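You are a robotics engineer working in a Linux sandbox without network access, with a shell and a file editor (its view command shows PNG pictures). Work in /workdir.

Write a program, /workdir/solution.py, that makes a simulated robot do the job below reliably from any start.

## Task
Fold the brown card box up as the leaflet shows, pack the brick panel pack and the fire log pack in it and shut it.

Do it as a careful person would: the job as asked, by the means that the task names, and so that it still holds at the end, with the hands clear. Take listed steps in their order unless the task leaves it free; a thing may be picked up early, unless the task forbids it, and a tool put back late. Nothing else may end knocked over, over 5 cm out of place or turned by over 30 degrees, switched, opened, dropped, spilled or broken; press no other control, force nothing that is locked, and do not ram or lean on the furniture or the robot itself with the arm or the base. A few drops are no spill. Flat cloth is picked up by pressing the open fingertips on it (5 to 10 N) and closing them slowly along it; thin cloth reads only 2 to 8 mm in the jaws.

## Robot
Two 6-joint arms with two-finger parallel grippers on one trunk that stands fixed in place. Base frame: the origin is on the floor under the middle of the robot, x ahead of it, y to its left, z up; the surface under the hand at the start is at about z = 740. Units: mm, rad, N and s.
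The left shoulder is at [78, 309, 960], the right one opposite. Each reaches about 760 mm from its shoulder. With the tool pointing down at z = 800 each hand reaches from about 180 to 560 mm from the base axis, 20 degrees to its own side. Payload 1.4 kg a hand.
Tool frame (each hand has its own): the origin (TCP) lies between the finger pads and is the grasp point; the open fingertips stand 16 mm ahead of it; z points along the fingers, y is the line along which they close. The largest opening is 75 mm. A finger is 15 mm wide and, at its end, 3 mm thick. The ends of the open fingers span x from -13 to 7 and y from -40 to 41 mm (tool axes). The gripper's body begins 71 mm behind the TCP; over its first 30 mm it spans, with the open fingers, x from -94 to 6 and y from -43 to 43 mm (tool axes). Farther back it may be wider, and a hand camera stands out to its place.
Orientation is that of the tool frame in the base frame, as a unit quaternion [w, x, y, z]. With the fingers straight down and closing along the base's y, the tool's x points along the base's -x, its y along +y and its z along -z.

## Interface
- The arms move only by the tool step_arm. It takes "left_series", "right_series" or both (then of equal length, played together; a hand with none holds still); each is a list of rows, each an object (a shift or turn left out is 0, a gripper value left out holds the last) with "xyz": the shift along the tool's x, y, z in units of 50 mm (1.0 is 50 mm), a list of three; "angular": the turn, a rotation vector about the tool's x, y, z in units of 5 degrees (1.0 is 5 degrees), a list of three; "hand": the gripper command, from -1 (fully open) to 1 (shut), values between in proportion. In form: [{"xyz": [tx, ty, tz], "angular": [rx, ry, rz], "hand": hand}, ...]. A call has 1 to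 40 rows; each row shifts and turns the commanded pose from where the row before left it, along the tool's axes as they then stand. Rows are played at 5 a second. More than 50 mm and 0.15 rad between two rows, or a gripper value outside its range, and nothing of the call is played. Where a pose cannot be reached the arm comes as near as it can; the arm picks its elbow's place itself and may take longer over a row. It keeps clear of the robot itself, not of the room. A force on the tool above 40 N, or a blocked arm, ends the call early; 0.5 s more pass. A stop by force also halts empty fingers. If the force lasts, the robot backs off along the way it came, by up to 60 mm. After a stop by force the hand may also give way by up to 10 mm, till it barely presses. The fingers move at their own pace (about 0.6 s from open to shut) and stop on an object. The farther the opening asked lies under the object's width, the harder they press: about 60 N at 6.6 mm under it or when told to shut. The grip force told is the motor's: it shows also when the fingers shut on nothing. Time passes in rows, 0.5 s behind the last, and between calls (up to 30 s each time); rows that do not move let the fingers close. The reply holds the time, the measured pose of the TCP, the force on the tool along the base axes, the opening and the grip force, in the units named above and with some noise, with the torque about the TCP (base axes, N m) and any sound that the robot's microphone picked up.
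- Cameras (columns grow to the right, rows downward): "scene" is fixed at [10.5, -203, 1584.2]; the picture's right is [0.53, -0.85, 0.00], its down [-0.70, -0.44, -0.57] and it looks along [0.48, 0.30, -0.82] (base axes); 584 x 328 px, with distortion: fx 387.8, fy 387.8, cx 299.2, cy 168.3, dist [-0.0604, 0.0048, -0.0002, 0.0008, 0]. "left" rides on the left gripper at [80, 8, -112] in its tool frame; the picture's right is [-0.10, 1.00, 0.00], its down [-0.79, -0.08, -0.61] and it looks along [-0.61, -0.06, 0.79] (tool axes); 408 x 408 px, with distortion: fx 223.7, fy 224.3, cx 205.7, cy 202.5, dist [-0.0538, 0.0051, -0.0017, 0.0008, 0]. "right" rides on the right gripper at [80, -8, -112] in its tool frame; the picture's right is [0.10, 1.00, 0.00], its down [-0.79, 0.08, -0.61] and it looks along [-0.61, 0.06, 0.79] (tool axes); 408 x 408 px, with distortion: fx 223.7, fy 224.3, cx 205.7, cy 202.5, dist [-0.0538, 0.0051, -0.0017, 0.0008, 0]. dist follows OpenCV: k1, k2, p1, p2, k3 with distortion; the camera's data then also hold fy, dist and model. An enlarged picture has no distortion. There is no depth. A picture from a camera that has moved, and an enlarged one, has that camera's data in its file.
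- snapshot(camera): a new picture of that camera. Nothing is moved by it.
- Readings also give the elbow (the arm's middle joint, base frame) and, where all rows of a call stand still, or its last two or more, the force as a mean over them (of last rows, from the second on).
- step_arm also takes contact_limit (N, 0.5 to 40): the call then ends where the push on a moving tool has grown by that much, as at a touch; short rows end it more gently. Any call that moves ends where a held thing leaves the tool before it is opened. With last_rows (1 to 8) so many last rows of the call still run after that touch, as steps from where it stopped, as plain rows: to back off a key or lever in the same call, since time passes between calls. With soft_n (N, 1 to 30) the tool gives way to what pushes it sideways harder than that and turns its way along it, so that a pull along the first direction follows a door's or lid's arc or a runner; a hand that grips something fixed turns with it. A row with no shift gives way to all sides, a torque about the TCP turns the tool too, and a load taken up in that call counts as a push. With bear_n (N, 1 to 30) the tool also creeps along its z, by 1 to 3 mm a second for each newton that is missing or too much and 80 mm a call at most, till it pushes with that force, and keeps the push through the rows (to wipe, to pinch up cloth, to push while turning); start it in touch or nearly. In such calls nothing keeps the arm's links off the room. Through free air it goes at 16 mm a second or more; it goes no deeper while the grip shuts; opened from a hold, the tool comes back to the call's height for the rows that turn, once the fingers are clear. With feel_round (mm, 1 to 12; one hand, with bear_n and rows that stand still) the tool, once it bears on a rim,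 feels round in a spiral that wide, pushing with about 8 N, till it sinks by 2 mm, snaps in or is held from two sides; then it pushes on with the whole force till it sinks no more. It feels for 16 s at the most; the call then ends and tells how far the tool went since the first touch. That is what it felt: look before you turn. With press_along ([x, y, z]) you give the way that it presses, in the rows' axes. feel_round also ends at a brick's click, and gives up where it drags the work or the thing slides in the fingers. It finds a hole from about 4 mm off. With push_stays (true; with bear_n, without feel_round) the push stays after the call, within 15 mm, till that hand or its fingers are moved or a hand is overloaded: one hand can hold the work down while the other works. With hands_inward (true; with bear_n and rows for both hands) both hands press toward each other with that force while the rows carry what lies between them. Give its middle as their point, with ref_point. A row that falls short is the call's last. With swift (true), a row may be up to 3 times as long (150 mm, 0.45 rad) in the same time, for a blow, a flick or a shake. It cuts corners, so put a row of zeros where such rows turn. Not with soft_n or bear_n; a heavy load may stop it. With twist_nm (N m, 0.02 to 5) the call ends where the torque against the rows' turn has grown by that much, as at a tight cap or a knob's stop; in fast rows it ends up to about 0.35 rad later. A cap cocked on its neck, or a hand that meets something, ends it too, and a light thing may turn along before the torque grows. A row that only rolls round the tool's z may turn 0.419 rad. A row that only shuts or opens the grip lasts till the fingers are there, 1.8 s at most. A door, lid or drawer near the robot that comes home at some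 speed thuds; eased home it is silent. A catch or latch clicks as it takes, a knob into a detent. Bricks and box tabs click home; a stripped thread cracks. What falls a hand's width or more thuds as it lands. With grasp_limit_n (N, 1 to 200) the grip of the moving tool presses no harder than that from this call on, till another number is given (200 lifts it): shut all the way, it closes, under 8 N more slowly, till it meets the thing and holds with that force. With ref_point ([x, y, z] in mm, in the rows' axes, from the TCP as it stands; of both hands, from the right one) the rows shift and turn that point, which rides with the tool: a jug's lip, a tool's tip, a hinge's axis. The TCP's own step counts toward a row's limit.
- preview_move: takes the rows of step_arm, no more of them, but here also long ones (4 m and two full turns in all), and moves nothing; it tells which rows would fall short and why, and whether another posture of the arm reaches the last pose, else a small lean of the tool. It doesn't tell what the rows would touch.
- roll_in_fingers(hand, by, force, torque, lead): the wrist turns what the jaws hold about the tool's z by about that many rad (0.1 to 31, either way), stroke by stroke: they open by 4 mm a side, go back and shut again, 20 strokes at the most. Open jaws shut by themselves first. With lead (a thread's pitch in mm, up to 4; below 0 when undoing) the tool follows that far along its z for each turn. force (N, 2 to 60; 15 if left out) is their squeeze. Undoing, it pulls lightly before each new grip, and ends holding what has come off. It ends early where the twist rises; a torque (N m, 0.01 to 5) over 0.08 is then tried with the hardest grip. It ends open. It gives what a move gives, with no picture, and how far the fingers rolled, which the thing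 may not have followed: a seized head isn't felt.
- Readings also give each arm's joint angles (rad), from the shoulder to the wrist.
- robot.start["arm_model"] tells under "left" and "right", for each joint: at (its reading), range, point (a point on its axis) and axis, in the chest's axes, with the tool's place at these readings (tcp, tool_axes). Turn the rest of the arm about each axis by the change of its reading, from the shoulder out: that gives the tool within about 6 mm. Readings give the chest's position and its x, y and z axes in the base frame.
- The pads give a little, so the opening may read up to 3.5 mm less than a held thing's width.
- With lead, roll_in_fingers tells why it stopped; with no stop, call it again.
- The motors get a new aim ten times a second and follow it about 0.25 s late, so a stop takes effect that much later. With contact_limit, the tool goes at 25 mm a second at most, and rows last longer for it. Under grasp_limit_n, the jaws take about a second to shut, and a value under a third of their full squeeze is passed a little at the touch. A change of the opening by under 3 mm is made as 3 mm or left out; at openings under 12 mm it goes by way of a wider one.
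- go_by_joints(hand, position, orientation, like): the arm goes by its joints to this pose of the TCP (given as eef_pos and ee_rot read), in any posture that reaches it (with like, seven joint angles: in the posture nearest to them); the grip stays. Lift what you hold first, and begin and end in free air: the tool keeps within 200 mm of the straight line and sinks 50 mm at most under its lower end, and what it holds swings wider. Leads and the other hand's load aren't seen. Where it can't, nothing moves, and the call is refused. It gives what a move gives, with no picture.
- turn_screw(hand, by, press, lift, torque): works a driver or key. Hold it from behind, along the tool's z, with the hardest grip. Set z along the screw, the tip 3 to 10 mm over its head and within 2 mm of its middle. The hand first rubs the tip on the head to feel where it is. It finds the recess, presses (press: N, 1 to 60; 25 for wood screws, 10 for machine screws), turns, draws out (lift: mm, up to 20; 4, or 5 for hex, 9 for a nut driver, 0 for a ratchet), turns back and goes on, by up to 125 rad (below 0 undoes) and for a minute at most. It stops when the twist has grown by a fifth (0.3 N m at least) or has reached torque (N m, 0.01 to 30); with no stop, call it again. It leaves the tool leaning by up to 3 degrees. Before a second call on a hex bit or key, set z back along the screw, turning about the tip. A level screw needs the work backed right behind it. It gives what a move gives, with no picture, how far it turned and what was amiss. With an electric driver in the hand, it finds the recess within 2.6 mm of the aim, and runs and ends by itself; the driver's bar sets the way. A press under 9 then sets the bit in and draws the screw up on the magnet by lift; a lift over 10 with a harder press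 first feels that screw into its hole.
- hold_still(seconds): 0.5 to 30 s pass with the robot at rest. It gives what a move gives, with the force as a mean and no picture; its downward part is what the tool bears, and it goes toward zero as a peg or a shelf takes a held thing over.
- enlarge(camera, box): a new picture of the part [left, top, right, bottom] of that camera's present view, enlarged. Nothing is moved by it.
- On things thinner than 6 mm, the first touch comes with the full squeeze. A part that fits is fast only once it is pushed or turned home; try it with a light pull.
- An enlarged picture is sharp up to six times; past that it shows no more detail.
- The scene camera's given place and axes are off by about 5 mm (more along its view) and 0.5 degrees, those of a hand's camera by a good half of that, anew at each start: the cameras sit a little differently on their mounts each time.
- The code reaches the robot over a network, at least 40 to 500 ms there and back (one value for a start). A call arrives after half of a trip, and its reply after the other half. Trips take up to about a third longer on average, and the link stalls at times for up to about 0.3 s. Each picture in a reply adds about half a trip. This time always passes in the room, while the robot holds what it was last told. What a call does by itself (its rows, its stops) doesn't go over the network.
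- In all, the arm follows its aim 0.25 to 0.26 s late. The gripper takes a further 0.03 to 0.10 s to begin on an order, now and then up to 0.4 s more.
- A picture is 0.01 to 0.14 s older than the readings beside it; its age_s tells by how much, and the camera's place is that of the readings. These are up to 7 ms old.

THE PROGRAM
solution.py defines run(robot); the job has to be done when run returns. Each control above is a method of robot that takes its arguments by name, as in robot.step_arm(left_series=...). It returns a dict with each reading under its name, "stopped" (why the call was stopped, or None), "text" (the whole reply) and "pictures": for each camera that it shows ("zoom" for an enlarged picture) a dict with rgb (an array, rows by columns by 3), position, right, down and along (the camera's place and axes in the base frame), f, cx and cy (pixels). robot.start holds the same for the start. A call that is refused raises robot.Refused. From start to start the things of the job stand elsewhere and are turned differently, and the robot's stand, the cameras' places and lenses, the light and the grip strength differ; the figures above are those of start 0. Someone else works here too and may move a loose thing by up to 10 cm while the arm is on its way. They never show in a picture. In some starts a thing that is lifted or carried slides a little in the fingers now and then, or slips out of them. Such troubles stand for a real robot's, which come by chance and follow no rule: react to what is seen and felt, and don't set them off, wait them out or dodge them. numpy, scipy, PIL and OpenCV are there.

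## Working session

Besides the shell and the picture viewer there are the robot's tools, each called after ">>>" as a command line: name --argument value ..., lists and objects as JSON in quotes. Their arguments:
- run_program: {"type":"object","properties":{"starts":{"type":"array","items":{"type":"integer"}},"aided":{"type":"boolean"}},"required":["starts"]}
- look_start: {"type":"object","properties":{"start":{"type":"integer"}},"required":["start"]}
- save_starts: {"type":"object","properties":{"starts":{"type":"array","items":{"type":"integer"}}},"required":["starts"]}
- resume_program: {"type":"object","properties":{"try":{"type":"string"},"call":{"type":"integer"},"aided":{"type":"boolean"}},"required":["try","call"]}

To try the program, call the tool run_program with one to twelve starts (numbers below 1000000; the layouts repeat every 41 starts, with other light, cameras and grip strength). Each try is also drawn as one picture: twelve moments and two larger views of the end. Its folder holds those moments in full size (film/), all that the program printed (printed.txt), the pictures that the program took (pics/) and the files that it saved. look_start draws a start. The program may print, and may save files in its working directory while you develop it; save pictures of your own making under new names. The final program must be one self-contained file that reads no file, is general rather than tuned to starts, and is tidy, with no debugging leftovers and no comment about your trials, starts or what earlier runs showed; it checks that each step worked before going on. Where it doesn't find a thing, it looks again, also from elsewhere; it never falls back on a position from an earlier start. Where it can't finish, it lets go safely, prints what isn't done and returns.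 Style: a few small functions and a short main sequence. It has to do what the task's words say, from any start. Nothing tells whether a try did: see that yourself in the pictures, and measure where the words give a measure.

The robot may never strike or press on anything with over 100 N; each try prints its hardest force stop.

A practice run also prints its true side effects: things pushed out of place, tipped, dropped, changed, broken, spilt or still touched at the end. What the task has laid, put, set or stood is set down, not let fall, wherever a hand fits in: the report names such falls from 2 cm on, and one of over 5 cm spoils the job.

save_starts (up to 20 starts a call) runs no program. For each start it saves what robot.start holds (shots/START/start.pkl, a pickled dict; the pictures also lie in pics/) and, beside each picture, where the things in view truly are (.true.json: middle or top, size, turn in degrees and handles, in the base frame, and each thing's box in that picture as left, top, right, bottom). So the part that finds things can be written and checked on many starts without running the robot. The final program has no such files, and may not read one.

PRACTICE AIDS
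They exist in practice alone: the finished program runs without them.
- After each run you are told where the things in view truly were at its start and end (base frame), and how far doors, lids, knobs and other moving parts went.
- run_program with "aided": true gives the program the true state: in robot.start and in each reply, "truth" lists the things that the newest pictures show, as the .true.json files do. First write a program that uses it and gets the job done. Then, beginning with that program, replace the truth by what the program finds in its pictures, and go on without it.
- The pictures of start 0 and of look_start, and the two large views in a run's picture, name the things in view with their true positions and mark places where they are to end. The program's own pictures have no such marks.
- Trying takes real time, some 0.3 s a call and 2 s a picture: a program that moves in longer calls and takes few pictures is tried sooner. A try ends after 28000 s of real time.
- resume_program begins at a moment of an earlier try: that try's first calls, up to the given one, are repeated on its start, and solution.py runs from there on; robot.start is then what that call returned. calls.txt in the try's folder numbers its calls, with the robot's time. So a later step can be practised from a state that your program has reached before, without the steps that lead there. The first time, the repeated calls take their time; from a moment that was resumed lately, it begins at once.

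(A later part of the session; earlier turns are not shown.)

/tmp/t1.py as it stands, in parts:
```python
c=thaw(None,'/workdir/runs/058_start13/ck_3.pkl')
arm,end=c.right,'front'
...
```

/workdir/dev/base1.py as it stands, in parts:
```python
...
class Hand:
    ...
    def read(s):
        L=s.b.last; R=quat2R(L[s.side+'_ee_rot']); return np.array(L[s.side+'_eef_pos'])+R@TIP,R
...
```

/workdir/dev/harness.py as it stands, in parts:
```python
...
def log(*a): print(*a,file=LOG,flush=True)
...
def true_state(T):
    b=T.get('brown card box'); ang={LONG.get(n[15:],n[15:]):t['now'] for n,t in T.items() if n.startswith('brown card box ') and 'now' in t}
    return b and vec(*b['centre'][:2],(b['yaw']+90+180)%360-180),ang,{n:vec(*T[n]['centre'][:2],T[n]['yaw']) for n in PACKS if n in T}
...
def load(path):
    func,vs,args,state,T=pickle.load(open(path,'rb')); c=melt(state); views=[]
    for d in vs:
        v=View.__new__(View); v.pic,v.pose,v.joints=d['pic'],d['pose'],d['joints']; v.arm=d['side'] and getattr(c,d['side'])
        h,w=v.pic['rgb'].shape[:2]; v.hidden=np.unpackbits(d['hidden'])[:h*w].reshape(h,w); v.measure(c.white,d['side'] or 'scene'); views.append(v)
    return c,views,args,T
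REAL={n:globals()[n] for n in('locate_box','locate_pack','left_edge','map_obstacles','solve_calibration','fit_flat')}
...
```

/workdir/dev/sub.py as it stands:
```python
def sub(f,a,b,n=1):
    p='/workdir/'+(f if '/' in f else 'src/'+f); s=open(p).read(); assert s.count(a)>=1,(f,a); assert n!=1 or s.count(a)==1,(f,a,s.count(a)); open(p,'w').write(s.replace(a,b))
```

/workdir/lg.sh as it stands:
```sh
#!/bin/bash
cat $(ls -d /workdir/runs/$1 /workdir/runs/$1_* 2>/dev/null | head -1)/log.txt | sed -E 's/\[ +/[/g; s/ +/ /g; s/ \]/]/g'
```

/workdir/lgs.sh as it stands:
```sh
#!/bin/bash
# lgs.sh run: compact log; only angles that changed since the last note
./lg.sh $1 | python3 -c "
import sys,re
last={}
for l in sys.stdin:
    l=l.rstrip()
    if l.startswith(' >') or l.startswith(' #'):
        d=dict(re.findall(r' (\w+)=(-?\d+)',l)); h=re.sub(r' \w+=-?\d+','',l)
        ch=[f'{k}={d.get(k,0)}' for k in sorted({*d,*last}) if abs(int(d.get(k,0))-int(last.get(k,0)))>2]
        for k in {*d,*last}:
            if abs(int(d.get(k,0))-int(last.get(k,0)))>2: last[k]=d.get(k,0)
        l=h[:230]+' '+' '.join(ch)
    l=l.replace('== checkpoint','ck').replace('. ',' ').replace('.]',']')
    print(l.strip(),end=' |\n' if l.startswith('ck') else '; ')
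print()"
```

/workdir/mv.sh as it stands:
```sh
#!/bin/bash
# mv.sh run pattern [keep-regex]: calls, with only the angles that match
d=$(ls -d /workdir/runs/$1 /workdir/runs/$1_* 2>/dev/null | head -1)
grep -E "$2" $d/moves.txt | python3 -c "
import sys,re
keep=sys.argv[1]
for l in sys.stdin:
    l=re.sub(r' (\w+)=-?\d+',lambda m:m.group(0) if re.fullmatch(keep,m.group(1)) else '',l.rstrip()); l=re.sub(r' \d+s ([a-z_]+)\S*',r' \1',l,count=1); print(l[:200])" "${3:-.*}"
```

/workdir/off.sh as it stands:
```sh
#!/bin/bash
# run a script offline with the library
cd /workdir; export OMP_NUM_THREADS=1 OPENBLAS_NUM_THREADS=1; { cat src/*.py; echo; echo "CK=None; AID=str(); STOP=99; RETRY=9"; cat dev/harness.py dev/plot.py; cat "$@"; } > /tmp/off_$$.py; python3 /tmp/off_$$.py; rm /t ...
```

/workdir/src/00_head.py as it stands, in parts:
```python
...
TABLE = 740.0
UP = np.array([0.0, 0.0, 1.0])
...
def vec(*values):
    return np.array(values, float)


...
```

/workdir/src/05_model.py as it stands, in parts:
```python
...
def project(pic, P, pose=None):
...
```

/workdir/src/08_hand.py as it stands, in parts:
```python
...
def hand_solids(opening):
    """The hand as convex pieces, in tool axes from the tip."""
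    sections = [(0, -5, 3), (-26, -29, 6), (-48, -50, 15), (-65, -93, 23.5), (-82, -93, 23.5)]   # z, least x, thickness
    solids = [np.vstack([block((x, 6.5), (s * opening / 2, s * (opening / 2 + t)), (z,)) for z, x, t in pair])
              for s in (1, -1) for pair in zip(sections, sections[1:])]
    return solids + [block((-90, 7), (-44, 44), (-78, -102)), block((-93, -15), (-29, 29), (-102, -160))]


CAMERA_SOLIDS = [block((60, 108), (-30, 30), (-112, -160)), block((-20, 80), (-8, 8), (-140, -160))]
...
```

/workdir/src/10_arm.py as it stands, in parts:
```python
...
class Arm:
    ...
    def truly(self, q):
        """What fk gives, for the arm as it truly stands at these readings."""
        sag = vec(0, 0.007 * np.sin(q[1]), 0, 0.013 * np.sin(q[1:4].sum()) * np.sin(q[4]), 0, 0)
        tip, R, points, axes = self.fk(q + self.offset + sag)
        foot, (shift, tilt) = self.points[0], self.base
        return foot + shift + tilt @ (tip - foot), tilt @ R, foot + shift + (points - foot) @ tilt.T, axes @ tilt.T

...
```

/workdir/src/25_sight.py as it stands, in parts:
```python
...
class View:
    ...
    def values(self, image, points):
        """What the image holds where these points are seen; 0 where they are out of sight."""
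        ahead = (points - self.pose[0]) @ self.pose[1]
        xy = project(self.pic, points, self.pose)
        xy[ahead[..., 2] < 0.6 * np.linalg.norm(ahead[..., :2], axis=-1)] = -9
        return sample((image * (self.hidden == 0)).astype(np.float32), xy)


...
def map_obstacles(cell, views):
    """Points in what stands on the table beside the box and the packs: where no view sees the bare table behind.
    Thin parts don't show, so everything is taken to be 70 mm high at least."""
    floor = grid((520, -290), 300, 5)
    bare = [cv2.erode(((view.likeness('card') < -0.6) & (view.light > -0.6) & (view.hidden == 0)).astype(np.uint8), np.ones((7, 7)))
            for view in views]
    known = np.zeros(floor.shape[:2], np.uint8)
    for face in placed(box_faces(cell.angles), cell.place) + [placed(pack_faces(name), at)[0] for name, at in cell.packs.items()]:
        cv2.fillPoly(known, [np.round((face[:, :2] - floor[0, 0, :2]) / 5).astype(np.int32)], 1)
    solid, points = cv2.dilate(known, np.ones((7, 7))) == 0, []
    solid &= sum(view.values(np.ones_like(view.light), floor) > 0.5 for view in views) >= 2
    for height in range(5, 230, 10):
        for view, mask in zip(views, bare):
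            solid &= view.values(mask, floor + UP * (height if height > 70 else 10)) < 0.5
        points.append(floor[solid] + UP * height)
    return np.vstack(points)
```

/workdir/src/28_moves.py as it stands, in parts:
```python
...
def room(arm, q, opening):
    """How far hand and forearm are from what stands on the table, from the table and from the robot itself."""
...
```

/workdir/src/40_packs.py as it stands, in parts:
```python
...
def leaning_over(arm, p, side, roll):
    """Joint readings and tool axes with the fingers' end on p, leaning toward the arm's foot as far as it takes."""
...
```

```bash
cd /workdir; ./lgs.sh 069_start17 | sed -E 's/box v[0-9]+ 0\.[89][0-9] d\[[^]]*\]//g; s/box\([^)]*\)//g' | cut -c1-1100 | tail -n +7; for s in 3 6; do echo; echo "--- $s"; ./lgs.sh 069_start$s | sed -E 's/box v[0-9]+ 0\.[89][0-9] d\[[^]]*\]//g; s/box\([^)]*\)//g' | cut -c1-700 | sed -n '8,15p'; done
```

```text
> fold_ear left front #394  LFE=89 LS=84;  LFE=90/89; ck 7 call 401 839s |
> shift #414  RS=87; ; > lift front #442  front=19; > lift_front #443 ;  front=19/19; ck 8 call 449 931s |
> roll_front #470  LS=90 RS=90 front=90 inner=39 top=97; #488 1016s lock_front<fold_front R[-60.7 16.9 14.3] e[-0 4.9 -6.3] w9.0 heard: click, click LBE=0 LFE=0 LS=0 RBE=0 RFE=0 RS=0 front=0 inner=0 top=0; > lock_front #492  LBE=85 LFE=90 LS=89 RBE=81 RFE=90 RS=89 front=90 inner=99 top=80;  front=89/90 top=90/80 inner=90/99; ck 9 call 498 1031s |
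> level_front #506  inner=89 top=90;  front=88/89; ck 10 call 512 1056s |
> shift #523 ; ; > press_ear right #546  RBE=94;  RBE=92/94; ck 11 call 553 1147s |
> press_ear left #567 ;  LBE=86/85; ck 12 call 574 1198s |
> lift right wing #593  RW=54; > fold_wing right #606  RW=91;  RW=92/91; ck 13 call 613 1281s |
> lift left wing #628 ; > fold_wing left #628 ; !! the left arm cannot reach [511 20 787]; #631 1316s rise<<lambda><let_go L[220.2 15.1 117.3] e[48.2 -19.8 23.4] w55.7 left hand out of reach, approached as far as the arm can: row 4 (row 4: the arm can't take that pose from this posture; short by 9.0 mm and 0.0 rad) LBE=0 LFE=0 LS=0 RBE=0 RFE=0 RS=0 RW=0 front=0 inner=0 top=0; !! a move was stopped: out of reach;  LW=2/0; > lift left wing #659  LBE=85 LFE=90 LS=91 LW=4 RBE=94 RFE=90 RS=89 RW=88 front=89 inner=89 top=90; > fold_wing left #659 ; !! the left arm cannot reach [504 18 788];  LW=3/4; > lift left wing #689  LW=53 RW=83; > fold_wing left #696  LW=87;  LW=82/87; ck 14 call 703 1464s |
> shift #719 ; ; > lift tuck #742  tuck=47; > fold_tuck #752  tuck=51;  tuck=50/51; ck 15 call 759 1574s |
pack v34 fire True 0.76 [316 -428 0] d[1.2 -3.5 -1.5]; > put_in fire log pack #778 ; ; pack v36 fire True 0.60 [404 -125 91] d[3.8 -0.2 -1]; ck 16 call 789 1635s |
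pack v37 bric True 0.81 [326 -533 -92] d[-1 -3.5 -0.2]; > put_in brick panel pack #809 ; box v38 0.75 d[-1 -5.5 -0.2]; pack v39 bric True 0.85 [343 -126 90] d[3.5 -0.5 -0.5]; ck 17 call 824 1709s |
> raise_lid #835 ; !! the left arm cannot reach [376 -9 913]; box v40 0.74 d[-1 -4.5 -0.5] back=1/-0; > raise_lid #860 ; !! the left arm cannot reach [377 -10 913]; box v41 0.75 d[-0.5 -5 -0.2] back=1/-0; > raise_lid #885 ; !! the left arm cannot reach [377 -11 913]; box v42 0.75 d[0.1 -4.5 -0.8] back=1/-0; > raise_lid #909 ; !! the left arm cannot reach [377 -10 913]; box v43 0.75 d[0.1 -4.5 -0.8] back=1/-0; > raise_lid #932 ; !! the left arm cannot reach [377 -11 913]; box v44 0.75 d[0.1 -5.5 -0.8] back=1/-0; ; raise Failed(f'the {" and ".join(least)} would not stay folded'); <run_path>.Failed: the back would not stay folded; ; > end #945 ; 

--- 3
> shift #424 ; ; > lift front #450  front=18; > lift_front #451 ;  front=22/18; ck 8 call 457 842s |
> roll_front #477  LS=90 RS=90 front=90 inner=48 top=97; > lock_front #492  LS=86 RS=86 front=52 inner=62 top=54;  front=53/52 top=38/54 inner=86/62; > roll_front #520  front=55 inner=76 top=40; > lock_front #549  LFE=85 RFE=85 front=41 inner=80 top=36;  front=41/42 top=22/46 inner=76/65; > roll_front #579  LFE=93 RFE=91 front=57 inner=75 top=41; > lock_front #608  LFE=84 RFE=85 front=44 inner=83 top=34;  front=44/42 top=3/46 inner=92/65; > roll_front #635  LFE=88 RFE=89 front=52 inner=79; > lock_front #665  LS=83 front=49 inner=39 top=40;  front=48/48 top=65/40 inner=9/39; > shift #686 ; ; > roll_front #717  LS=89 RS=89 front=88 inner=84 top=73; #729 1333s lock_front<fold_front R[-62.8 12.4
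> level_front #749  inner=88 top=91;  front=80/89; ck 10 call 755 1371s |
> shift #771 ; ; > press_ear right #792  RBE=94;  RBE=90/94; ck 11 call 799 1457s |
> press_ear left #814  LBE=90;  LBE=90/90; ck 12 call 821 1504s |
> lift right wing #843  RW=22; > fold_wing right #856  RW=89;  RW=84/89; ck 13 call 863 1582s |
> lift left wing #879 ; > fold_wing left #879 ; !! the left arm cannot reach [524 14 809]; #880 1610s <lambda><let_go L[241.9 -6.1 94.7] e[25.1 -10.9 25.4] w39.8 left hand out of reach, approached as far as the arm can: row 1 (row 1: the arm can't take that pose from this posture; short by 9.0 mm and 0.017 rad) LBE=0 LFE=0 LS=0 RBE=0 RFE=0 RS=0 RW=0 front=0 inner=0 top=0; !! a move was stopped: out of reach; #882 1613s rise<<lambda><let_go L[230.7 -1.4 82.6] e[50.4 -22.6 20.1] w55.8 left hand out of reach, approached as far as the arm can: row 1 (row 1: the arm can't take that pose from this posture; short by 24.0 mm and 0.035 rad); !! a move was stopped: out of reach;  LW=7/0; > lift left w
> shift #943 ; ; > lift tuck #969  tuck=47; > fold_tuck #980  tuck=55;  tuck=57/55; ck 15 call 987 1799s |

--- 6
> shift #438 ; ; > lift front #461  front=20 top=4; > lift_front #462 ;  front=22/20; ck 8 call 468 1020s |
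> roll_front #487  LS=90 RS=90 front=90 inner=46 top=97; #498 1089s lock_front<fold_front R[-61.8 14.1 11.5] e[-1.1 2.1 -9.1] w9.1 heard: click, click LBE=0 LFE=0 LS=0 RBE=0 RFE=0 RS=0 front=0 inner=0 top=0; > lock_front #502  LBE=86 LFE=90 LS=89 RBE=80 RFE=90 RS=89 front=90 inner=98 top=81;  front=90/90 top=90/81 inner=90/98; ck 9 call 508 1105s |
> level_front #520  inner=87 top=92;  front=89/89; ck 10 call 526 1138s |
> shift #536 ; ; > press_ear right #555  RBE=95;  RBE=97/95; ck 11 call 562 1227s |
> press_ear left #578  LBE=96;  LBE=90/96; ck 12 call 585 1283s |
> lift right wing #604 ; > lift right wing #620  RW=23; > fold_wing right #632  RW=54;  RW=52/54; > fold_wing right #654  RW=91;  RW=89/91; ck 13 call 661 1454s |
> lift left wing #678  LW=6; > fold_wing left #678 ; !! the left arm cannot reach [512 37 796]; #681 1496s rise<<lambda><let_go L[220.1 26.6 135] e[15.4 -2.6 5] w54.7 left hand out of reach, approached as far as the arm can: row 6 (row 6: the arm can't take that pose from this posture; short by 15.0 mm and 0.0 rad) LBE=0 LFE=0 LS=0 LW=0 RBE=0 RFE=0 RS=0 RW=0 front=0 inner=0 top=0; !! a move was stopped: out of reach;  LW=9/6; > lift left wing #708  LBE=96 LFE=90 LS=89 LW=50 RBE=95 RFE=90 RS=89 RW=87 front=89 inner=87 top=92; > fold_wing left #720  LW=93;  LW=92/93; ck 14 call 727 1596s |
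> shift #737 ; ; > lift tuck #762  tuck=46; > fold_tuck #771  tuck=55;  tuck=54/55; ck 15 call 778 1704s |
```

```bash
cd /workdir && cat dev/v4.py dev/plot.py | head -60; ./lgs.sh 069_start4 | cut -c1-700;  ./lgs.sh 069_start5 | cut -c1-700; ls runs/069_start4 | head -30
```

```text
import glob
ims=[]
for f in sorted(glob.glob(os.environ.get('G','/workdir/runs/058*/v*_map.pkl'))):
    c,views,_,T=load(f); c.packs.update(true_state(T)[2]); O=REAL['map_obstacles'](c,views); r=vec(*T['brass tie rod']['centre'][:2])
    H=np.zeros((125,125)); ij=np.round((O[:,:2]-[220,-590])/5).astype(int); np.maximum.at(H,(ij[:,0],ij[:,1]),O[:,2]-TABLE)
    im=cv2.applyColorMap((H/230*255).astype(np.uint8),cv2.COLORMAP_JET); im[H==0]=255; im=cv2.resize(im,None,fx=3,fy=3,interpolation=0)
    F=fake_obstacles(r); ij=np.round((F[:,:2]-[220,-590])/5*3).astype(int)+1; ij=ij[(ij>=0).all(1)&(ij<375).all(1)]; im[ij[:,0],ij[:,1]]=0
    ims.append(im[::-1,::-1]); tall=O[(O[:,2]>TABLE+110)]; log(f,r,len(O),tall[:,0].min(),tall[:,2].max(), 'rod top seen', O[np.linalg.norm(O[:,:2]-r,axis=1)<15][:,2].max(initial=0)-TABLE)
while len(ims)%3: ims.append(ims[0]*0)
cv2.imwrite('/workdir/pics/a.png',np.vstack([np.hstack(ims[i:i+3]) for i in range(0,len(ims),3)]))
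def scatter(sets,cols=6,w=280,h=200):
    ims=[]
    for name,x,y in sets:
        im=np.full((h,w,3),255,np.uint8); x=np.array(x);y=np.array(y)
        x0,x1,y0,y1=x.min(),x.max()+1e-9,y.min(),y.max()+1e-9
        X=lambda v:int(8+(v-x0)/(x1-x0)*(w-16)); Y=lambda v:int(h-8-(v-y0)/(y1-y0)*(h-40))
        cv2.line(im,(0,Y(0)),(w,Y(0)),(200,200,200)); cv2.line(im,(X(0),0),(X(0),h),(200,200,200))
        for a,c in zip(x,y): cv2.circle(im,(X(a),Y(c)),1,(200,0,0),-1)
        cv2.putText(im,f'{name} x[{x0:.2g},{x1:.2g}] y[{y0:.2g},{y1:.2g}]',(2,14),0,0.4,(0,0,0)); cv2.rectangle(im,(0,0),(w,h),(0,0,0)); ims.append(im)
    while len(ims)%cols: ims.append(ims[0]*0)
    cv2.imwrite('/workdir/pics/a.png',np.vstack([np.hstack(ims[i:i+cols]) for i in range(0,len(ims),cols)]))
box v1 0.79 d[-7.6 0.7 -3]; calib v2 10 0.60 d[6 -0.4 0.1]; > calibrate #62 box(333,20;-15); edge v3 266.0; > survey #77 box(333,20;-15); pack v4 bric True 0.63 [416 -205 -81] d[5.5 -8.2 1.4]; pack v5 fire True 0.58 [683 -135 -118] d[11 -7 -1.5]; map v6 27411 [505 -259]; pack v7 bric True 0.47 [416 -205 -81] d[5 -3.5 -1.5]; > slide_pack brick panel pack #97 box(333,20;-15); pack v8 bric True 0.68 [325 -432 -122] d[3.5 -7 1.4]; > slide_pack fire log pack #99 box(333,20;-15); !! there is no way to fetch the fire log pack; pack v9 fire False 0.00 [694 -142 60.5]; > survey #121 box(333,20;-15); pack v10 fire True 0.58 [683 -135 -118] d[12.5 -7.2 2]; > slide_pack fire log pack #121 box(333,20;-15
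box v1 0.47 d[-1.3 -8.4 -2]; calib v2 12 0.61 d[-2.6 0.4 0.2]; > calibrate #75 box(456,98;-10); edge v3 238.0; > survey #90 box(456,98;-10); pack v4 bric True 0.75 [545 -227 -37] d[-2 -3 0.2]; pack v5 fire True 0.69 [644 -159 82] d[0.5 -1.2 -1.4]; map v6 18812 [555 -309]; pack v7 bric True 0.59 [545 -227 -37] d[-0.5 -2 0.2]; > slide_pack brick panel pack #112 box(456,98;-10); pack v8 bric True 0.80 [324 -458 -77] d[-1.5 -5 0.4]; > slide_pack fire log pack #114 box(456,98;-10); !! there is no way to fetch the fire log pack; pack v9 fire False 0.00 [644.5 -160.2 80.6]; > survey #136 box(456,98;-10); pack v10 fire True 0.71 [644 -159 82] d[0.5 -1.5 0.5]; > slide_pack fire log pack #136 box(456,
calls.txt
film
film.png
log.txt
moves.txt
pics
printed.txt
solution.py
v001_box.pkl
v002_calib.pkl
v003_edge.pkl
v004_pack.pkl
v005_pack.pkl
v006_map.pkl
v007_pack.pkl
v008_pack.pkl
v009_pack.pkl
v010_pack.pkl
v011_pack.pkl
v012_pack.pkl
v013_pack.pkl
v014_pack.pkl
v015_pack.pkl
v016_pack.pkl
v017_pack.pkl
v018_pack.pkl
v019_pack.pkl
v020_pack.pkl
```

```bash
cd /workdir && G='/workdir/runs/069*/v*_map.pkl' ./off.sh dev/v4.py
```

```text
/workdir/runs/069_start17/v006_map.pkl [ 605. -359.] 16773 565.0 965.0 rod top seen 195.0
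/workdir/runs/069_start3/v006_map.pkl [ 505. -309.] 22038 470.0 935.0 rod top seen 195.0
/workdir/runs/069_start4/v006_map.pkl [ 505. -259.] 27390 480.0 965.0 rod top seen 185.0
/workdir/runs/069_start5/v006_map.pkl [ 555. -309.] 18896 515.0 965.0 rod top seen 195.0
/workdir/runs/069_start6/v006_map.pkl [ 505. -309.] 22238 485.0 965.0 rod top seen 195.0
```

View /workdir/pics/a.png

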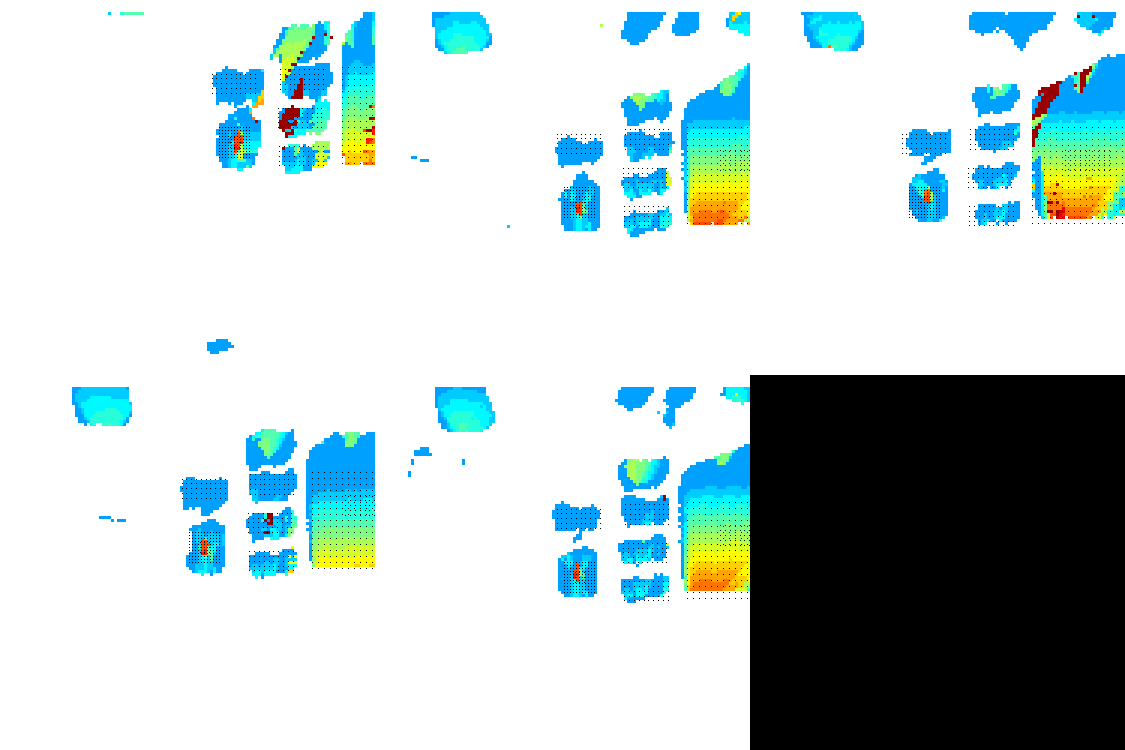

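```bash
cd /workdir && cat > dev/v5.py <<'EOF'
def parts(arm,q,opening=0):
    tip, R, joints, _ = arm.truly(q)
    solids = hand_solids(opening) + CAMERA_SOLIDS
    low, high = (np.array([end(solid, 0) for solid in solids])[:, None] for end in (np.min, np.max))
    O=arm.cell.obstacles; local=(O-tip)@R; D=np.linalg.norm(np.maximum(np.maximum(low - local, local - high), 0), axis=-1); i,j=np.unravel_index(D.argmin(),D.shape)
    F=cdist(np.linspace(joints[2], joints[4], 16), O); k=np.unravel_index(F.argmin(),F.shape)[1]
    return f'hand{i} {D.min():.0f}@{O[j]} fore {F.min()-44:.0f}@{O[k]} room {room(arm,q,0):.0f}'
for r in os.environ['R'].split():
    c,views,(name,centre,reach),T=load(f'/workdir/runs/{r}_pack.pkl'); p=c.packs[name]; log(r,name,p)
    for side, roll in ((0, 0), (0, -45), (0, 45), (0, -90), (0, 90), (20, 0), (20, -45), (20, -90), (20, 90)):
        f=leaning_over(c.right,vec(*p[:2],TABLE+17),side,roll); log(side,roll,f and f'{np.degrees(np.arccos(-f[1][2,2])):.0f} '+parts(c.right,f[0]))
EOF
R="069_start4/v009 069_start5/v009" ./off.sh dev/v5.py
```

```text
069_start4/v009 fire log pack [ 694.  -142.    60.5]
0 0 43 hand2 0@[ 650. -130.  795.] fore 51@[ 510. -260.  925.] room 0
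0 -45 40 hand7 5@[ 640. -150.  805.] fore 30@[ 515. -260.  925.] room 5
0 45 40 hand2 0@[ 645. -140.  785.] fore 69@[ 510. -260.  925.] room 0
0 -90 34 hand7 0@[ 640. -150.  805.] fore 17@[ 515. -260.  925.] room 0
0 90 34 hand2 0@[ 645. -140.  785.] fore 75@[ 510. -260.  925.] room 0
20 0 47 hand2 0@[ 650. -130.  795.] fore 88@[ 510. -260.  925.] room 0
20 -45 45 hand2 0@[ 650. -130.  795.] fore 69@[ 510. -260.  925.] room 0
20 -90 37 hand6 0@[ 645. -140.  795.] fore 57@[ 510. -260.  925.] room 0
20 90 42 hand2 0@[ 645. -140.  785.] fore 87@[ 650. -130.  805.] room 0
069_start5/v009 fire log pack [ 644.5 -160.2   80.6]
0 0 30 hand2 1@[ 605. -145.  805.] fore 87@[ 545. -305.  935.] room 1
0 -45 27 hand6 5@[ 600. -175.  805.] fore 60@[ 545. -305.  935.] room 5
0 45 27 hand2 0@[ 600. -155.  805.] fore 103@[ 605. -135.  805.] room 0
0 -90 21 hand6 1@[ 600. -165.  805.] fore 45@[ 545. -305.  935.] room 1
0 90 21 hand2 0@[ 605. -150.  795.] fore 93@[ 605. -135.  805.] room 0
20 0 36 hand2 0@[ 605. -145.  805.] fore 101@[ 605. -135.  805.] room 0
20 -45 34 hand6 0@[ 600. -165.  805.] fore 102@[ 605. -135.  805.] room 0
20 -90 29 hand6 0@[ 605. -150.  795.] fore 96@[ 605. -145.  805.] room 0
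20 90 31 hand2 0@[ 605. -135.  785.] fore 87@[ 605. -135.  805.] room 0
```

```bash
cd /workdir && cat > /tmp/e.py <<'EOF'
exec(open('dev/sub.py').read())
sub('25_sight.py','''    solid, points = cv2.dilate(known, np.ones((7, 7))) == 0, []
    solid &= sum(view.values(np.ones_like(view.light), floor) > 0.5 for view in views) >= 2
    for height in range(5, 230, 10):
        for view, mask in zip(views, bare):
            solid &= view.values(mask, floor + UP * (height if height > 70 else 10)) < 0.5
''','''
    def covered(height):
        return np.all([view.values(mask, floor + UP * height) < 0.5 for view, mask in zip(views, bare)], 0)

    seen = sum(view.values(np.ones_like(view.light), floor) > 0.5 for view in views) >= 2
    solid = seen & covered(10) & (cv2.dilate(known, np.ones((9, 9))) == 0)
    solid, points = cv2.morphologyEx(solid.astype(np.uint8), cv2.MORPH_OPEN, np.ones((3, 3))) > 0, []
    for height in range(5, 230, 10):
        solid &= height < 70 or covered(height)
''')
sub('dev/v4.py',"c.packs.update(true_state(T)[2]); ","")
EOF
python3 /tmp/e.py; G='/workdir/runs/06[69]*/v*_map.pkl' ./off.sh dev/v4.py | cut -c15-100; python3 -c "
import cv2; a=cv2.imread('/workdir/pics/a.png'); cv2.imwrite('/workdir/pics/a.png',cv2.resize(a,None,fx=0.7,fy=0.7,interpolation=cv2.INTER_AREA))"
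```

```text
066_start1/v006_map.pkl [ 455. -208.] 28052 425.0 965.0 rod top seen 195.0
066_start17/v006_map.pkl [ 605. -359.] 15862 565.0 965.0 rod top seen 195.0
066_start2/v006_map.pkl [ 555. -359.] 16757 525.0 965.0 rod top seen 195.0
069_start17/v006_map.pkl [ 605. -359.] 16372 565.0 965.0 rod top seen 195.0
069_start3/v006_map.pkl [ 505. -309.] 21742 470.0 935.0 rod top seen 195.0
069_start4/v006_map.pkl [ 505. -259.] 27110 480.0 965.0 rod top seen 185.0
069_start5/v006_map.pkl [ 555. -309.] 18375 515.0 965.0 rod top seen 195.0
069_start6/v006_map.pkl [ 505. -309.] 21749 485.0 965.0 rod top seen 195.0
```

View /workdir/pics/a.png

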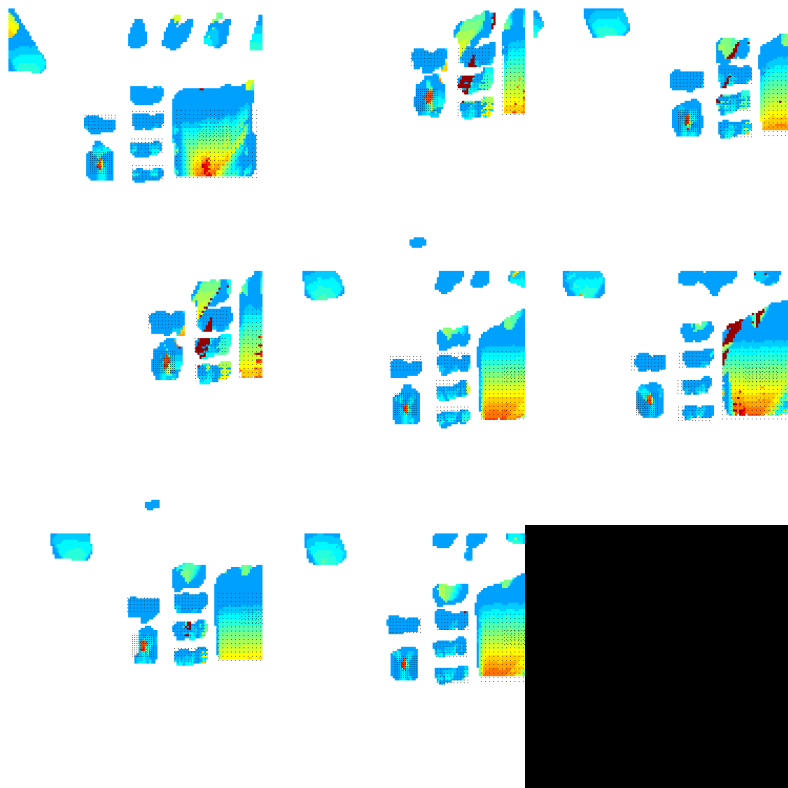

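```bash
cd /workdir && cat > /tmp/t.py <<'EOF'
c,views,_,T=load('/workdir/runs/069_start17/v006_map.pkl'); O=REAL['map_obstacles'](c,views); S=O[(O[:,0]<350)&(O[:,2]<TABLE+10)]; log(S.min(0),S.max(0)); ims=[]
for v in views:
    im=v.pic['rgb'].copy()
    for p in project(v.pic,S,v.pose).astype(int): cv2.circle(im,tuple(p),1,(255,0,0),-1)
    ims.append(cv2.resize(im,(250,250),interpolation=cv2.INTER_AREA))
cv2.imwrite('/workdir/pics/a.png',np.hstack(ims)[...,::-1])
EOF
./off.sh /tmp/t.py; for s in 17 3 6; do ./mv.sh 069_start$s 'fold_flap' 'LW|RW' | awk '/wing/' | grep ' L\[' | grep ' lift \| go \|settle' | cut -c1-110 | head -19; echo; done
```

```text
[ 255. -345.  745.] [ 275. -315.  745.]
```

View /workdir/pics/a.png

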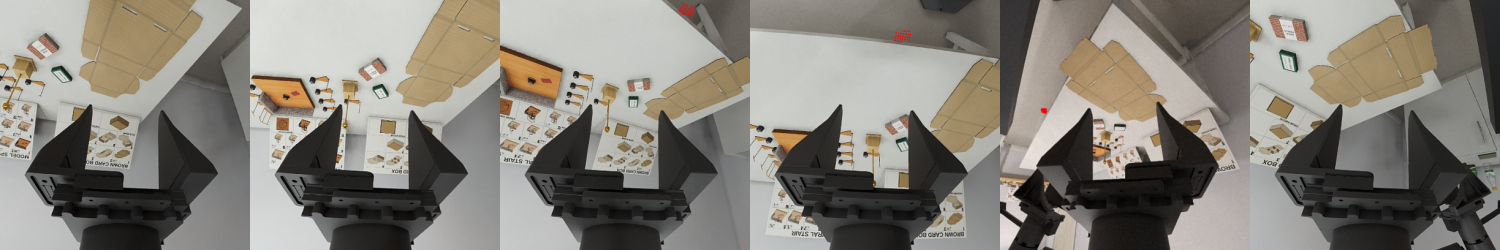

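```bash
cd /workdir && grep -E 'front=-[0-9]{2}' runs/069_start17/moves.txt | cut -c1-130 | head -5; for s in 17 3 6; do grep -E '(lift<fold_flap<fold_wing|go<lift<fold_flap).* L\[' runs/069_start$s/moves.txt | awk '/top=9/' | sed -E 's/ (front|inner|top|LBE|LFE|LS|RBE|RFE|RS|RW)=[-0-9]+//g; s/ [0-9]+s ([a-z]+)[^ ]*/ \1/' | cut -c1-90 | head -21; echo; done
```

```text
#339 680s fold_ear R[40.4 -53.4 24.5] e[1.6 7.1 -7.9] w3.1 box(382,5;3 tilt3) front=-24 LBE=86 LFE=-13 LS=86 RBE=137 RFE=-11 RS=75
#340 688s wait<fold_ear box(382,5;3 tilt3) front=-24 LBE=86 LFE=-13 LS=86 RBE=138 RFE=-11 RS=75 
#341 692s fold_ear R[65.4 -40.1 32.4] e[1.4 9.7 -0.5] w2.5 box(382,3;2 tilt3) front=-17 LBE=86 LFE=-13 LS=86 RBE=82 RFE=-11 RS=76 
#342 694s fold_ear R[69.9 -46.3 32.] e[5.8 3.5 -0.8] w29.4 box(383,3;2 tilt2) front=-16 LBE=86 LFE=-13 LS=86 RBE=81 RFE=-11 RS=77 
#343 695s rise<fold_ear R[64.2 -51.1 81.6] e[0.1 -1.3 -3.4] w29.4 box(383,3;2 tilt2) front=-16 LBE=86 LFE=-13 LS=86 RBE=81 RFE=-11
#619 go L[205.1 94.4 18.4] e[16.1 -7.3 10.4] w39.8 box(304,-1;1) 
#624 lift L[198.3 100.7 -0.1] e[9.3 -0.9 -3.1] w39.8 box(304,-1;1) 
#625 lift L[197.7 92. 2.1] e[8.7 -2.6 2.1] w40.3 box(304,-1;1) 
#626 lift L[196.3 92. -0.1] e[7.2 -2.7 -0.] w39.8 box(304,-1;1) 
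#627 lift L[197.4 88. 2.1] e[8.3 -6.7 2.2] w40.9 box(304,-1;0) 
#628 lift L[202.4 20.5 47.1] e[13.3 -73.3 38.4] w39.8 box(305,0;-1) 
#650 go L[192.7 109.9 10.2] e[2.2 7.7 1.9] w39.8 box(307,-2;-2) 
#655 lift L[185. 104.4 -1.3] e[-5.4 2.2 -4.6] w39.8 box(307,-2;-2) 
#656 lift L[188. 93.1 -0.4] e[-2.4 -2.2 0.9] w40.3 box(307,-2;-2) 
#657 lift L[187.2 95.5 -0.4] e[-3.2 0.2 0.9] w39.8 box(307,-2;-2) 
#658 lift L[188.5 90.1 1.4] e[-2. -5.1 2.7] w40.9 box(307,-2;-2) 
#659 lift L[193.3 26.4 47.8] e[2.8 -67.9 40.3] w39.8 box(308,-2;-2) LW=4 
#679 go L[193.2 102. 7.3] e[2.5 -0.4 -1.] w39.8 box(307,-2;-2) LW=4 
#684 lift L[189.7 103.8 -0.7] e[-1. 1.4 -4.] w39.8 box(307,-2;-2) LW=4 
#685 lift L[190. 93.4 0.2] e[-0.7 -2. 0.8] w40.3 box(307,-2;-2) LW=4 
#686 lift L[189.4 95.3 -0.8] e[-1.2 -0.1 -0.2] w39.8 box(307,-2;-2) LW=4 
#687 lift L[190.3 90.5 1.3] e[-0.4 -4.8 1.9] w40.9 box(307,-2;-3) LW=4 
#688 lift L[191. 79.6 29.7] e[0.3 -14.9 21.6] w40.6 box(307,-2;-3) LW=45 
#689 lift L[197.7 97.2 45.] e[6.6 -0.3 3.3] w39.8 box(307,-2;-3) LW=53 
#732 go L[263.6 6.6 6.6] e[1. 1.7 -1.2] w39.8 box(370,-127;90) LW=87 

#870 go L[204.7 89.6 24.4] e[27.7 -11.9 16.6] w39.8 box(317,10;0) 
#875 lift L[199.7 92.4 4.5] e[22.7 -9. 1.7] w39.8 box(317,10;0) 
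#876 lift L[210.8 56.3 23.9] e[33.8 -38.2 19.4] w39.8 box(317,10;0) 
#877 lift L[197. 73.3 6.] e[20. -21.1 1.5] w39.8 box(317,10;0) 
#878 lift L[208.8 15.2 25.3] e[31.8 -79.2 20.8] w39.8 box(317,10;0) 
#879 lift L[216.7 4.8 69.3] e[39.7 -88.7 56.] w39.8 box(317,10;0) 
#902 go L[180.4 109.4 10.] e[3.2 8. 2.1] w39.8 box(318,8;-1) 
#907 lift L[175.9 102.4 -0.] e[-1.3 1. -2.9] w39.8 box(318,8;-1) 
#908 lift L[176. 92.1 1.5] e[-1.2 -2.3 1.6] w40.5 box(318,8;-1) 
#909 lift L[176.1 94.1 0.4] e[-1. -0.3 0.5] w39.8 box(318,8;-1) 
#910 lift L[176.6 89.2 3.5] e[-0.6 -5.2 3.5] w41.1 box(318,8;-1) 
#911 lift L[176.9 85.4 20.9] e[-0.3 -8.1 12.1] w40.8 box(318,8;-1) LW=22 
#912 lift L[176.6 57.6 46.7] e[-0.6 -28.6 21.6] w40.5 box(318,8;-1) LW=79 
#913 lift L[183.8 75.6 66.2] e[7.3 0. 7.6] w39.8 box(318,8;-1) LW=45 
#957 go L[264.4 11.9 4.3] e[1.7 7. -3.6] w40.1 box(381,-66;90) LW=90 

#669 go L[196.1 97.8 15.3] e[7.9 -3.5 7.5] w38.8 box(304,-1;1) 
#674 lift L[195.9 99.9 2.1] e[7.8 -1.4 -0.8] w38.8 box(304,-1;1) 
#675 lift L[196.3 93. 6.] e[8.2 -1.4 3.9] w39.3 box(304,-1;1) LW=3 
#676 lift L[195.3 91.9 3.3] e[7.2 -2.4 1.2] w38.8 box(304,-1;1) 
#677 lift L[197. 88.9 5.2] e[8.9 -5.4 3.1] w39.7 box(304,-1;1) 
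#678 lift L[204.7 29.2 56.2] e[16.6 -64.2 45.3] w38.8 box(306,1;-1) LW=6 
#698 go L[178.3 106.7 9.1] e[1. 5.3 1.2] w39.0 box(307,0;-1) LW=6 
#703 lift L[176.3 101.9 1.9] e[-1. 0.5 -1.] w39.0 box(307,0;-1) LW=6 
#704 lift L[176.5 90.9 3.3] e[-0.8 -3.4 1.4] w39.3 box(307,0;-1) LW=6 
#705 lift L[175.9 92.1 1.9] e[-1.4 -2.3 0.1] w38.8 box(307,0;-1) LW=6 
#706 lift L[176. 87.4 5.1] e[-1.3 -7. 3.2] w39.9 box(307,0;-1) LW=6 
#707 lift L[176.2 65.2 41.1] e[-1.1 -28.2 30.4] w39.3 box(307,0;-1) LW=66 
#708 lift L[180.3 84.1 63.5] e[4. 0.9 10.4] w39.0 box(307,0;-1) LW=50 
#752 go L[262.2 5.7 5.2] e[-0.5 0.7 -2.7] w41.6 box(368,-73;90) LW=93 
```

```bash
cd /workdir && grep -E ' L\[' runs/069_start3/moves.txt | awk -F'[# ]' '$2>770 && $2<905' | sed -E 's/ (front|inner|top|LBE|LFE|LS|RBE|RFE|RS|RW)=[-0-9]+//g; s/ [0-9]+s ([a-z_]+)(<[a-z_]+)?[^ ]*/ \1\2/; s/box\([^)]*\)//' | cut -c1-140 | grep -v 'travel<post\|rise<post'; grep -c . runs/069_start3/calls.txt; sed -n '868,872p' runs/069_start3/calls.txt | cut -c1-250
```

```text
#778 travel<go L[129.1 19.8 107.2] e[29.1 -25.2 22.2] w15.6  
#779 go<hold L[121.7 21.3 28.4] e[21.7 -23.7 16.6] w0.0  
#780 settle<go L[124.2 22.9 28.5] e[24.2 -22.1 16.7] w0.0  
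#781 settle<go L[126.7 27.1 28.4] e[26.7 -17.9 16.6] w0.0  
#782 settle<go L[127.8 28.7 28.3] e[27.8 -16.3 16.5] w0.0  
#783 settle<go L[127.8 28.8 28.3] e[27.8 -16.2 16.5] w0.0  
#784 hold<press_ear L[114.2 42.1 1.] e[14.3 -2.9 -3.8] w0.0  
#804 travel<go L[140.3 37.3 106.7] e[35.3 -14.7 21.7] w6.1  
#805 go<press_ear L[132.5 38.5 53.8] e[27.5 -13.5 16.8] w0.0  
#806 settle<go L[131.3 32.8 53.7] e[26.3 -19.2 16.7] w0.0  
#807 settle<go L[131.1 34.7 52.3] e[26.1 -17.3 15.3] w0.0  
#808 settle<go L[133.5 38.3 52.2] e[28.5 -13.7 15.2] w0.0  
#809 settle<go L[133.5 38.3 52.2] e[28.5 -13.7 15.2] w0.0  
#810 swing<press_ear L[49.7 36.5 47.7] e[20. -11.7 10.3] w0.0  
#811 insist<press_ear L[35.9 48. 42.6] e[6.2 -0.2 5.2] w0.0  
#813 swing<press_ear L[108.4 27.5 57.7] e[33.3 -17.6 20.2] w0.0  
#814 rise<press_ear L[109.5 29.5 106.1] e[34.4 -15.6 21.1] w0.0  
#822 travel<go L[217.7 27.6 110.8] e[32.7 -12.4 25.8] w10.9  
#823 go<hold L[213.9 26.8 33.4] e[28.9 -13.2 21.4] w0.0  
#824 settle<go L[213.5 26.7 31.7] e[28.5 -13.3 19.7] w0.0  
#825 settle<go L[213.3 26.4 31.7] e[28.3 -13.6 19.7] w0.0  
#826 settle<go L[213.8 26.2 31.8] e[28.8 -13.8 19.8] w0.0  
#827 settle<go L[213.8 26.2 31.8] e[28.8 -13.8 19.8] w0.0  
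#828 hold<fold_wing L[199.9 36.4 -0.4] e[14.9 -3.6 -5.4] w0.0  
#869 travel<go L[203.5 90.6 105.5] e[26.5 -10.8 20.5] w39.8  
#870 go<lift L[204.7 89.6 24.4] e[27.7 -11.9 16.6] w39.8  
#871 settle<go L[206.7 89.4 24.8] e[29.7 -12.1 16.9] w39.8  
#872 settle<go L[206.1 89.6 24.3] e[29.2 -11.9 16.5] w39.8  
#873 settle<go L[204.5 89.6 21.4] e[27.5 -11.8 13.6] w39.8  
#874 settle<go L[204.5 89.6 21.4] e[27.5 -11.8 13.6] w39.8  
#875 lift<fold_flap L[199.7 92.4 4.5] e[22.7 -9. 1.7] w39.8  
#876 lift<fold_flap L[210.8 56.3 23.9] e[33.8 -38.2 19.4] w39.8  
#877 lift<fold_flap L[197. 73.3 6.] e[20. -21.1 1.5] w39.8  
#878 lift<fold_flap L[208.8 15.2 25.3] e[31.8 -79.2 20.8] w39.8  
#879 lift<fold_flap L[216.7 4.8 69.3] e[39.7 -88.7 56.] w39.8  
#880 1610s <lambda><let_go L[241.9 -6.1 94.7] e[25.1 -10.9 25.4] w39.8  left hand out of reach, approached as far as the arm can: row 1 (row
#881 1612s <lambda><let_go L[230.7 -1.4 82.6] e[-11.1 4.7 -12.2] w55.8  
#882 rise L[230.7 -1.4 82.6] e[50.4 -22.6 20.1] w55.8  left hand out of reach, approached as far as the arm can: row 1 (row 1: the arm can't
#901 travel<go L[182.4 108.3 92.6] e[5.2 6.9 7.6] w39.8  
#902 go<lift L[180.4 109.4 10.] e[3.2 8. 2.1] w39.8  
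#903 settle<go L[182.8 107.2 9.9] e[5.6 5.8 2.1] w39.8  
#904 settle<go L[179.1 104. 9.9] e[1.9 2.6 2.1] w39.8  
1119
868 1591.8 s step_arm
869 1595.1 s step_arm
870 1596.7 s step_arm
871 1597.9 s step_arm
872 1599.1 s step_arm
```

```bash
cd /workdir && for s in 17 6 3; do grep -E ' L\[' runs/069_start$s/moves.txt | grep -E 'go<hold|go<lift|go<press|go<fold_flap|go<fold_ear' | grep -v 'settle\|travel\|rise' | sed -E 's/ [0-9]+s go<([a-z_]+)(<[a-z_]+)?[^ ]* L\[[^]]*\] (e\[[^]]*\]).*/ \1\2 \3/' | tr '\n' ';'; echo; echo; done; grep -E ' L\[' runs/069_start17/moves.txt | awk -F'[# ]' '$2>440 && $2<600' | sed -E 's/ (front|inner|top|LBE|LFE|LS|RBE|RFE|RS|RW)=[-0-9]+//g; s/ [0-9]+s ([a-z_]+)(<[a-z_]+)?[^ ]*/ \1\2/; s/box\([^)]*\)//' | cut -c1-100 | grep -v settle
```

```text
#133 hold<drag e[-0.4 0.4 -0.6];#229 hold<fold_side e[-1.9 1.2 -0.7];#273 lift<fold_flap e[-0.4 -1.4 1.9];#285 fold_flap<fold_side e[0.2 -2. 1.6];#308 fold_ear e[3.6 1.7 2.9];#328 hold<fold_ear e[-5.3 6.1 -4.];#352 hold<fold_ear e[2.2 -2.1 5.2];#383 fold_ear e[-2.6 2.6 -1.9];#422 hold<hold_floor e[-0.7 -1.2 2.1];#451 hold<hold_floor e[-0.7 1.3 2.];#531 hold<press_ear e[4.3 -11.1 5.8];#558 press_ear e[8.6 -7.3 5.8];#576 hold<fold_wing e[9.8 -2.8 8.9];#619 lift<fold_flap e[16.1 -7.3 10.4];#650 lift<fold_flap e[2.2 7.7 1.9];#679 lift<fold_flap e[2.5 -0.4 -1.];#692 fold_flap<fold_wing e[-0.5 0.2 -0.];#732 lift<fold_flap e[1. 1.7 -1.2];#745 fold_flap<fold_tuck e[0.6 1.6 -1.1];

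#138 hold<drag e[-1.4 7.8 -2.2];#156 hold<drag e[0.1 -1.2 -0.9];#253 hold<fold_side e[-0.4 1.7 -1.5];#298 lift<fold_flap e[-0.4 0.5 -0.1];#309 fold_flap<fold_side e[0.9 0.8 1.2];#331 fold_ear e[1.1 -1. 1.];#351 hold<fold_ear e[-3.9 2.9 -2.6];#376 hold<fold_ear e[1.4 -1.1 2.4];#406 fold_ear e[-2.7 2.2 -3.6];#446 hold<hold_floor e[0.9 -0.5 0.1];#470 hold<hold_floor e[0.2 -0.6 0.5];#544 hold<press_ear e[9.4 -9.5 5.4];#569 press_ear e[4.7 -4.5 3.7];#587 hold<fold_wing e[6.6 -4.9 8.8];#641 hold<fold_wing e[7.3 -2.2 4.4];#669 lift<fold_flap e[7.9 -3.5 7.5];#698 lift<fold_flap e[1. 5.3 1.2];#711 fold_flap<fold_wing e[0.9 3.2 -0.8];#752 lift<fold_flap e[-0.5 0.7 -2.7];#765 fold_flap<fold_tuck e[-0.6 0.7 1.6];

#132 hold<drag e[-1.8 2.1 -2.1];#224 hold<fold_side e[-2.2 -0.3 -2.3];#267 lift<fold_flap e[1.5 -2.3 1.3];#280 lift<fold_flap e[1.8 0.1 -0.3];#296 fold_flap<fold_side e[-0.5 -0.2 0.9];#315 fold_ear e[1.5 -0.9 3.2];#334 hold<fold_ear e[-3.4 2.3 -3.9];#358 hold<fold_ear e[2.1 -0. 0.6];#392 fold_ear e[-3.1 2.8 -3.2];#432 hold<hold_floor e[3.1 0.1 0.4];#459 hold<hold_floor e[0.3 1. 1.1];#500 hold<hold_floor e[-8.9 -8.4 6.1];#557 hold<hold_floor e[-4.8 -4.6 3.7];#616 hold<hold_floor e[-4.3 -5.5 4.5];#694 hold<hold_floor e[-10.8 -14.2 10.];#779 hold<press_ear e[21.7 -23.7 16.6];#805 press_ear e[27.5 -13.5 16.8];#823 hold<fold_wing e[28.9 -13.2 21.4];#870 lift<fold_flap e[27.7 -11.9 16.6];#902 lift<fold_flap e[3.2 8. 2.1];#916 fold_flap<fold_wing e[1.1 4.6 0.];#957 lift<fold_flap e[1.7 7. -3.6];#972 fold_flap<fold_tuck e[-0.1 1.4 -0.6];

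#445 rise<post L[6.5 33.7 90.5] e[0.5 1.7 -4.5] w0.0  
#446 travel<post L[292.9 66.5 284.5] e[-0.1 -0. -0.5] w75.0  
#450 travel<go L[6.6 32.6 85.3] e[0.6 0.6 0.3] w7.6  
#451 go<hold L[5.3 33.3 13.] e[-0.7 1.3 2.] w0.0  
#455 hold<hold_floor L[13.9 34. -3.1] e[7.9 1.9 -7.1] w0.0  
#471 rise<post L[7.2 30.9 90.6] e[1.2 -1.2 -4.4] w0.0  
#472 travel<post L[370.5 67.6 285.7] e[-1.7 -0. 0.7] w75.0  
#493 travel<post L[285.8 63.5 281.8] e[-6.4 -3.8 -3.2] w75.0  
#499 travel<post L[363.5 57.4 286.7] e[-8.2 -4.7 1.7] w75.0  
#507 travel<post L[285. 57. 282.] e[-6.8 -4.7 -3.] w75.0  
#513 travel<post L[364.6 57.4 286.9] e[-7.2 -4.7 2.] w75.0  
#524 travel<post L[5.2 163. 282.3] e[5.2 -7. -2.7] w75.0  
#530 travel<go L[105.7 36.3 90.2] e[5.7 -8.7 5.2] w11.8  
#531 go<hold L[104.3 33.9 17.6] e[4.3 -11.1 5.8] w0.0  
#536 hold<press_ear L[101.5 47.3 -0.6] e[1.5 2.2 -5.4] w0.0  
#549 rise<post L[111.3 39.7 104.1] e[11.3 -5.4 9.1] w0.0  
#550 travel<post L[5.3 170.4 288.] e[4.8 -1.1 3.] w74.5  
#557 travel<go L[116.5 43.4 92.8] e[11.5 -8.6 7.8] w0.0  
#558 go<press_ear L[113.6 44.7 42.8] e[8.6 -7.3 5.8] w0.0  
#563 swing<press_ear L[36.1 47.4 41.7] e[6.4 -0.8 4.3] w0.0  
#564 insist<press_ear L[34.6 49.9 41.2] e[4.9 1.7 3.8] w0.0  
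#566 swing<press_ear L[88.9 39.8 45.8] e[13.8 -5.3 8.3] w0.0  
#567 rise<press_ear L[90. 38.8 95.3] e[14.9 -6.3 10.3] w0.0  
#568 rise<post L[86.8 40.5 101.8] e[11.7 -4.6 6.8] w0.0  
#569 travel<post L[7.6 169.7 288.4] e[7.6 -0.8 3.4] w75.0  
#575 travel<go L[198.3 35.1 96.4] e[13.3 -4.9 11.4] w0.0  
#576 go<hold L[194.8 37.2 20.9] e[9.8 -2.8 8.9] w0.0  
#581 hold<fold_wing L[187.1 43.5 -1.] e[2.1 3.5 -6.] w0.0  
```

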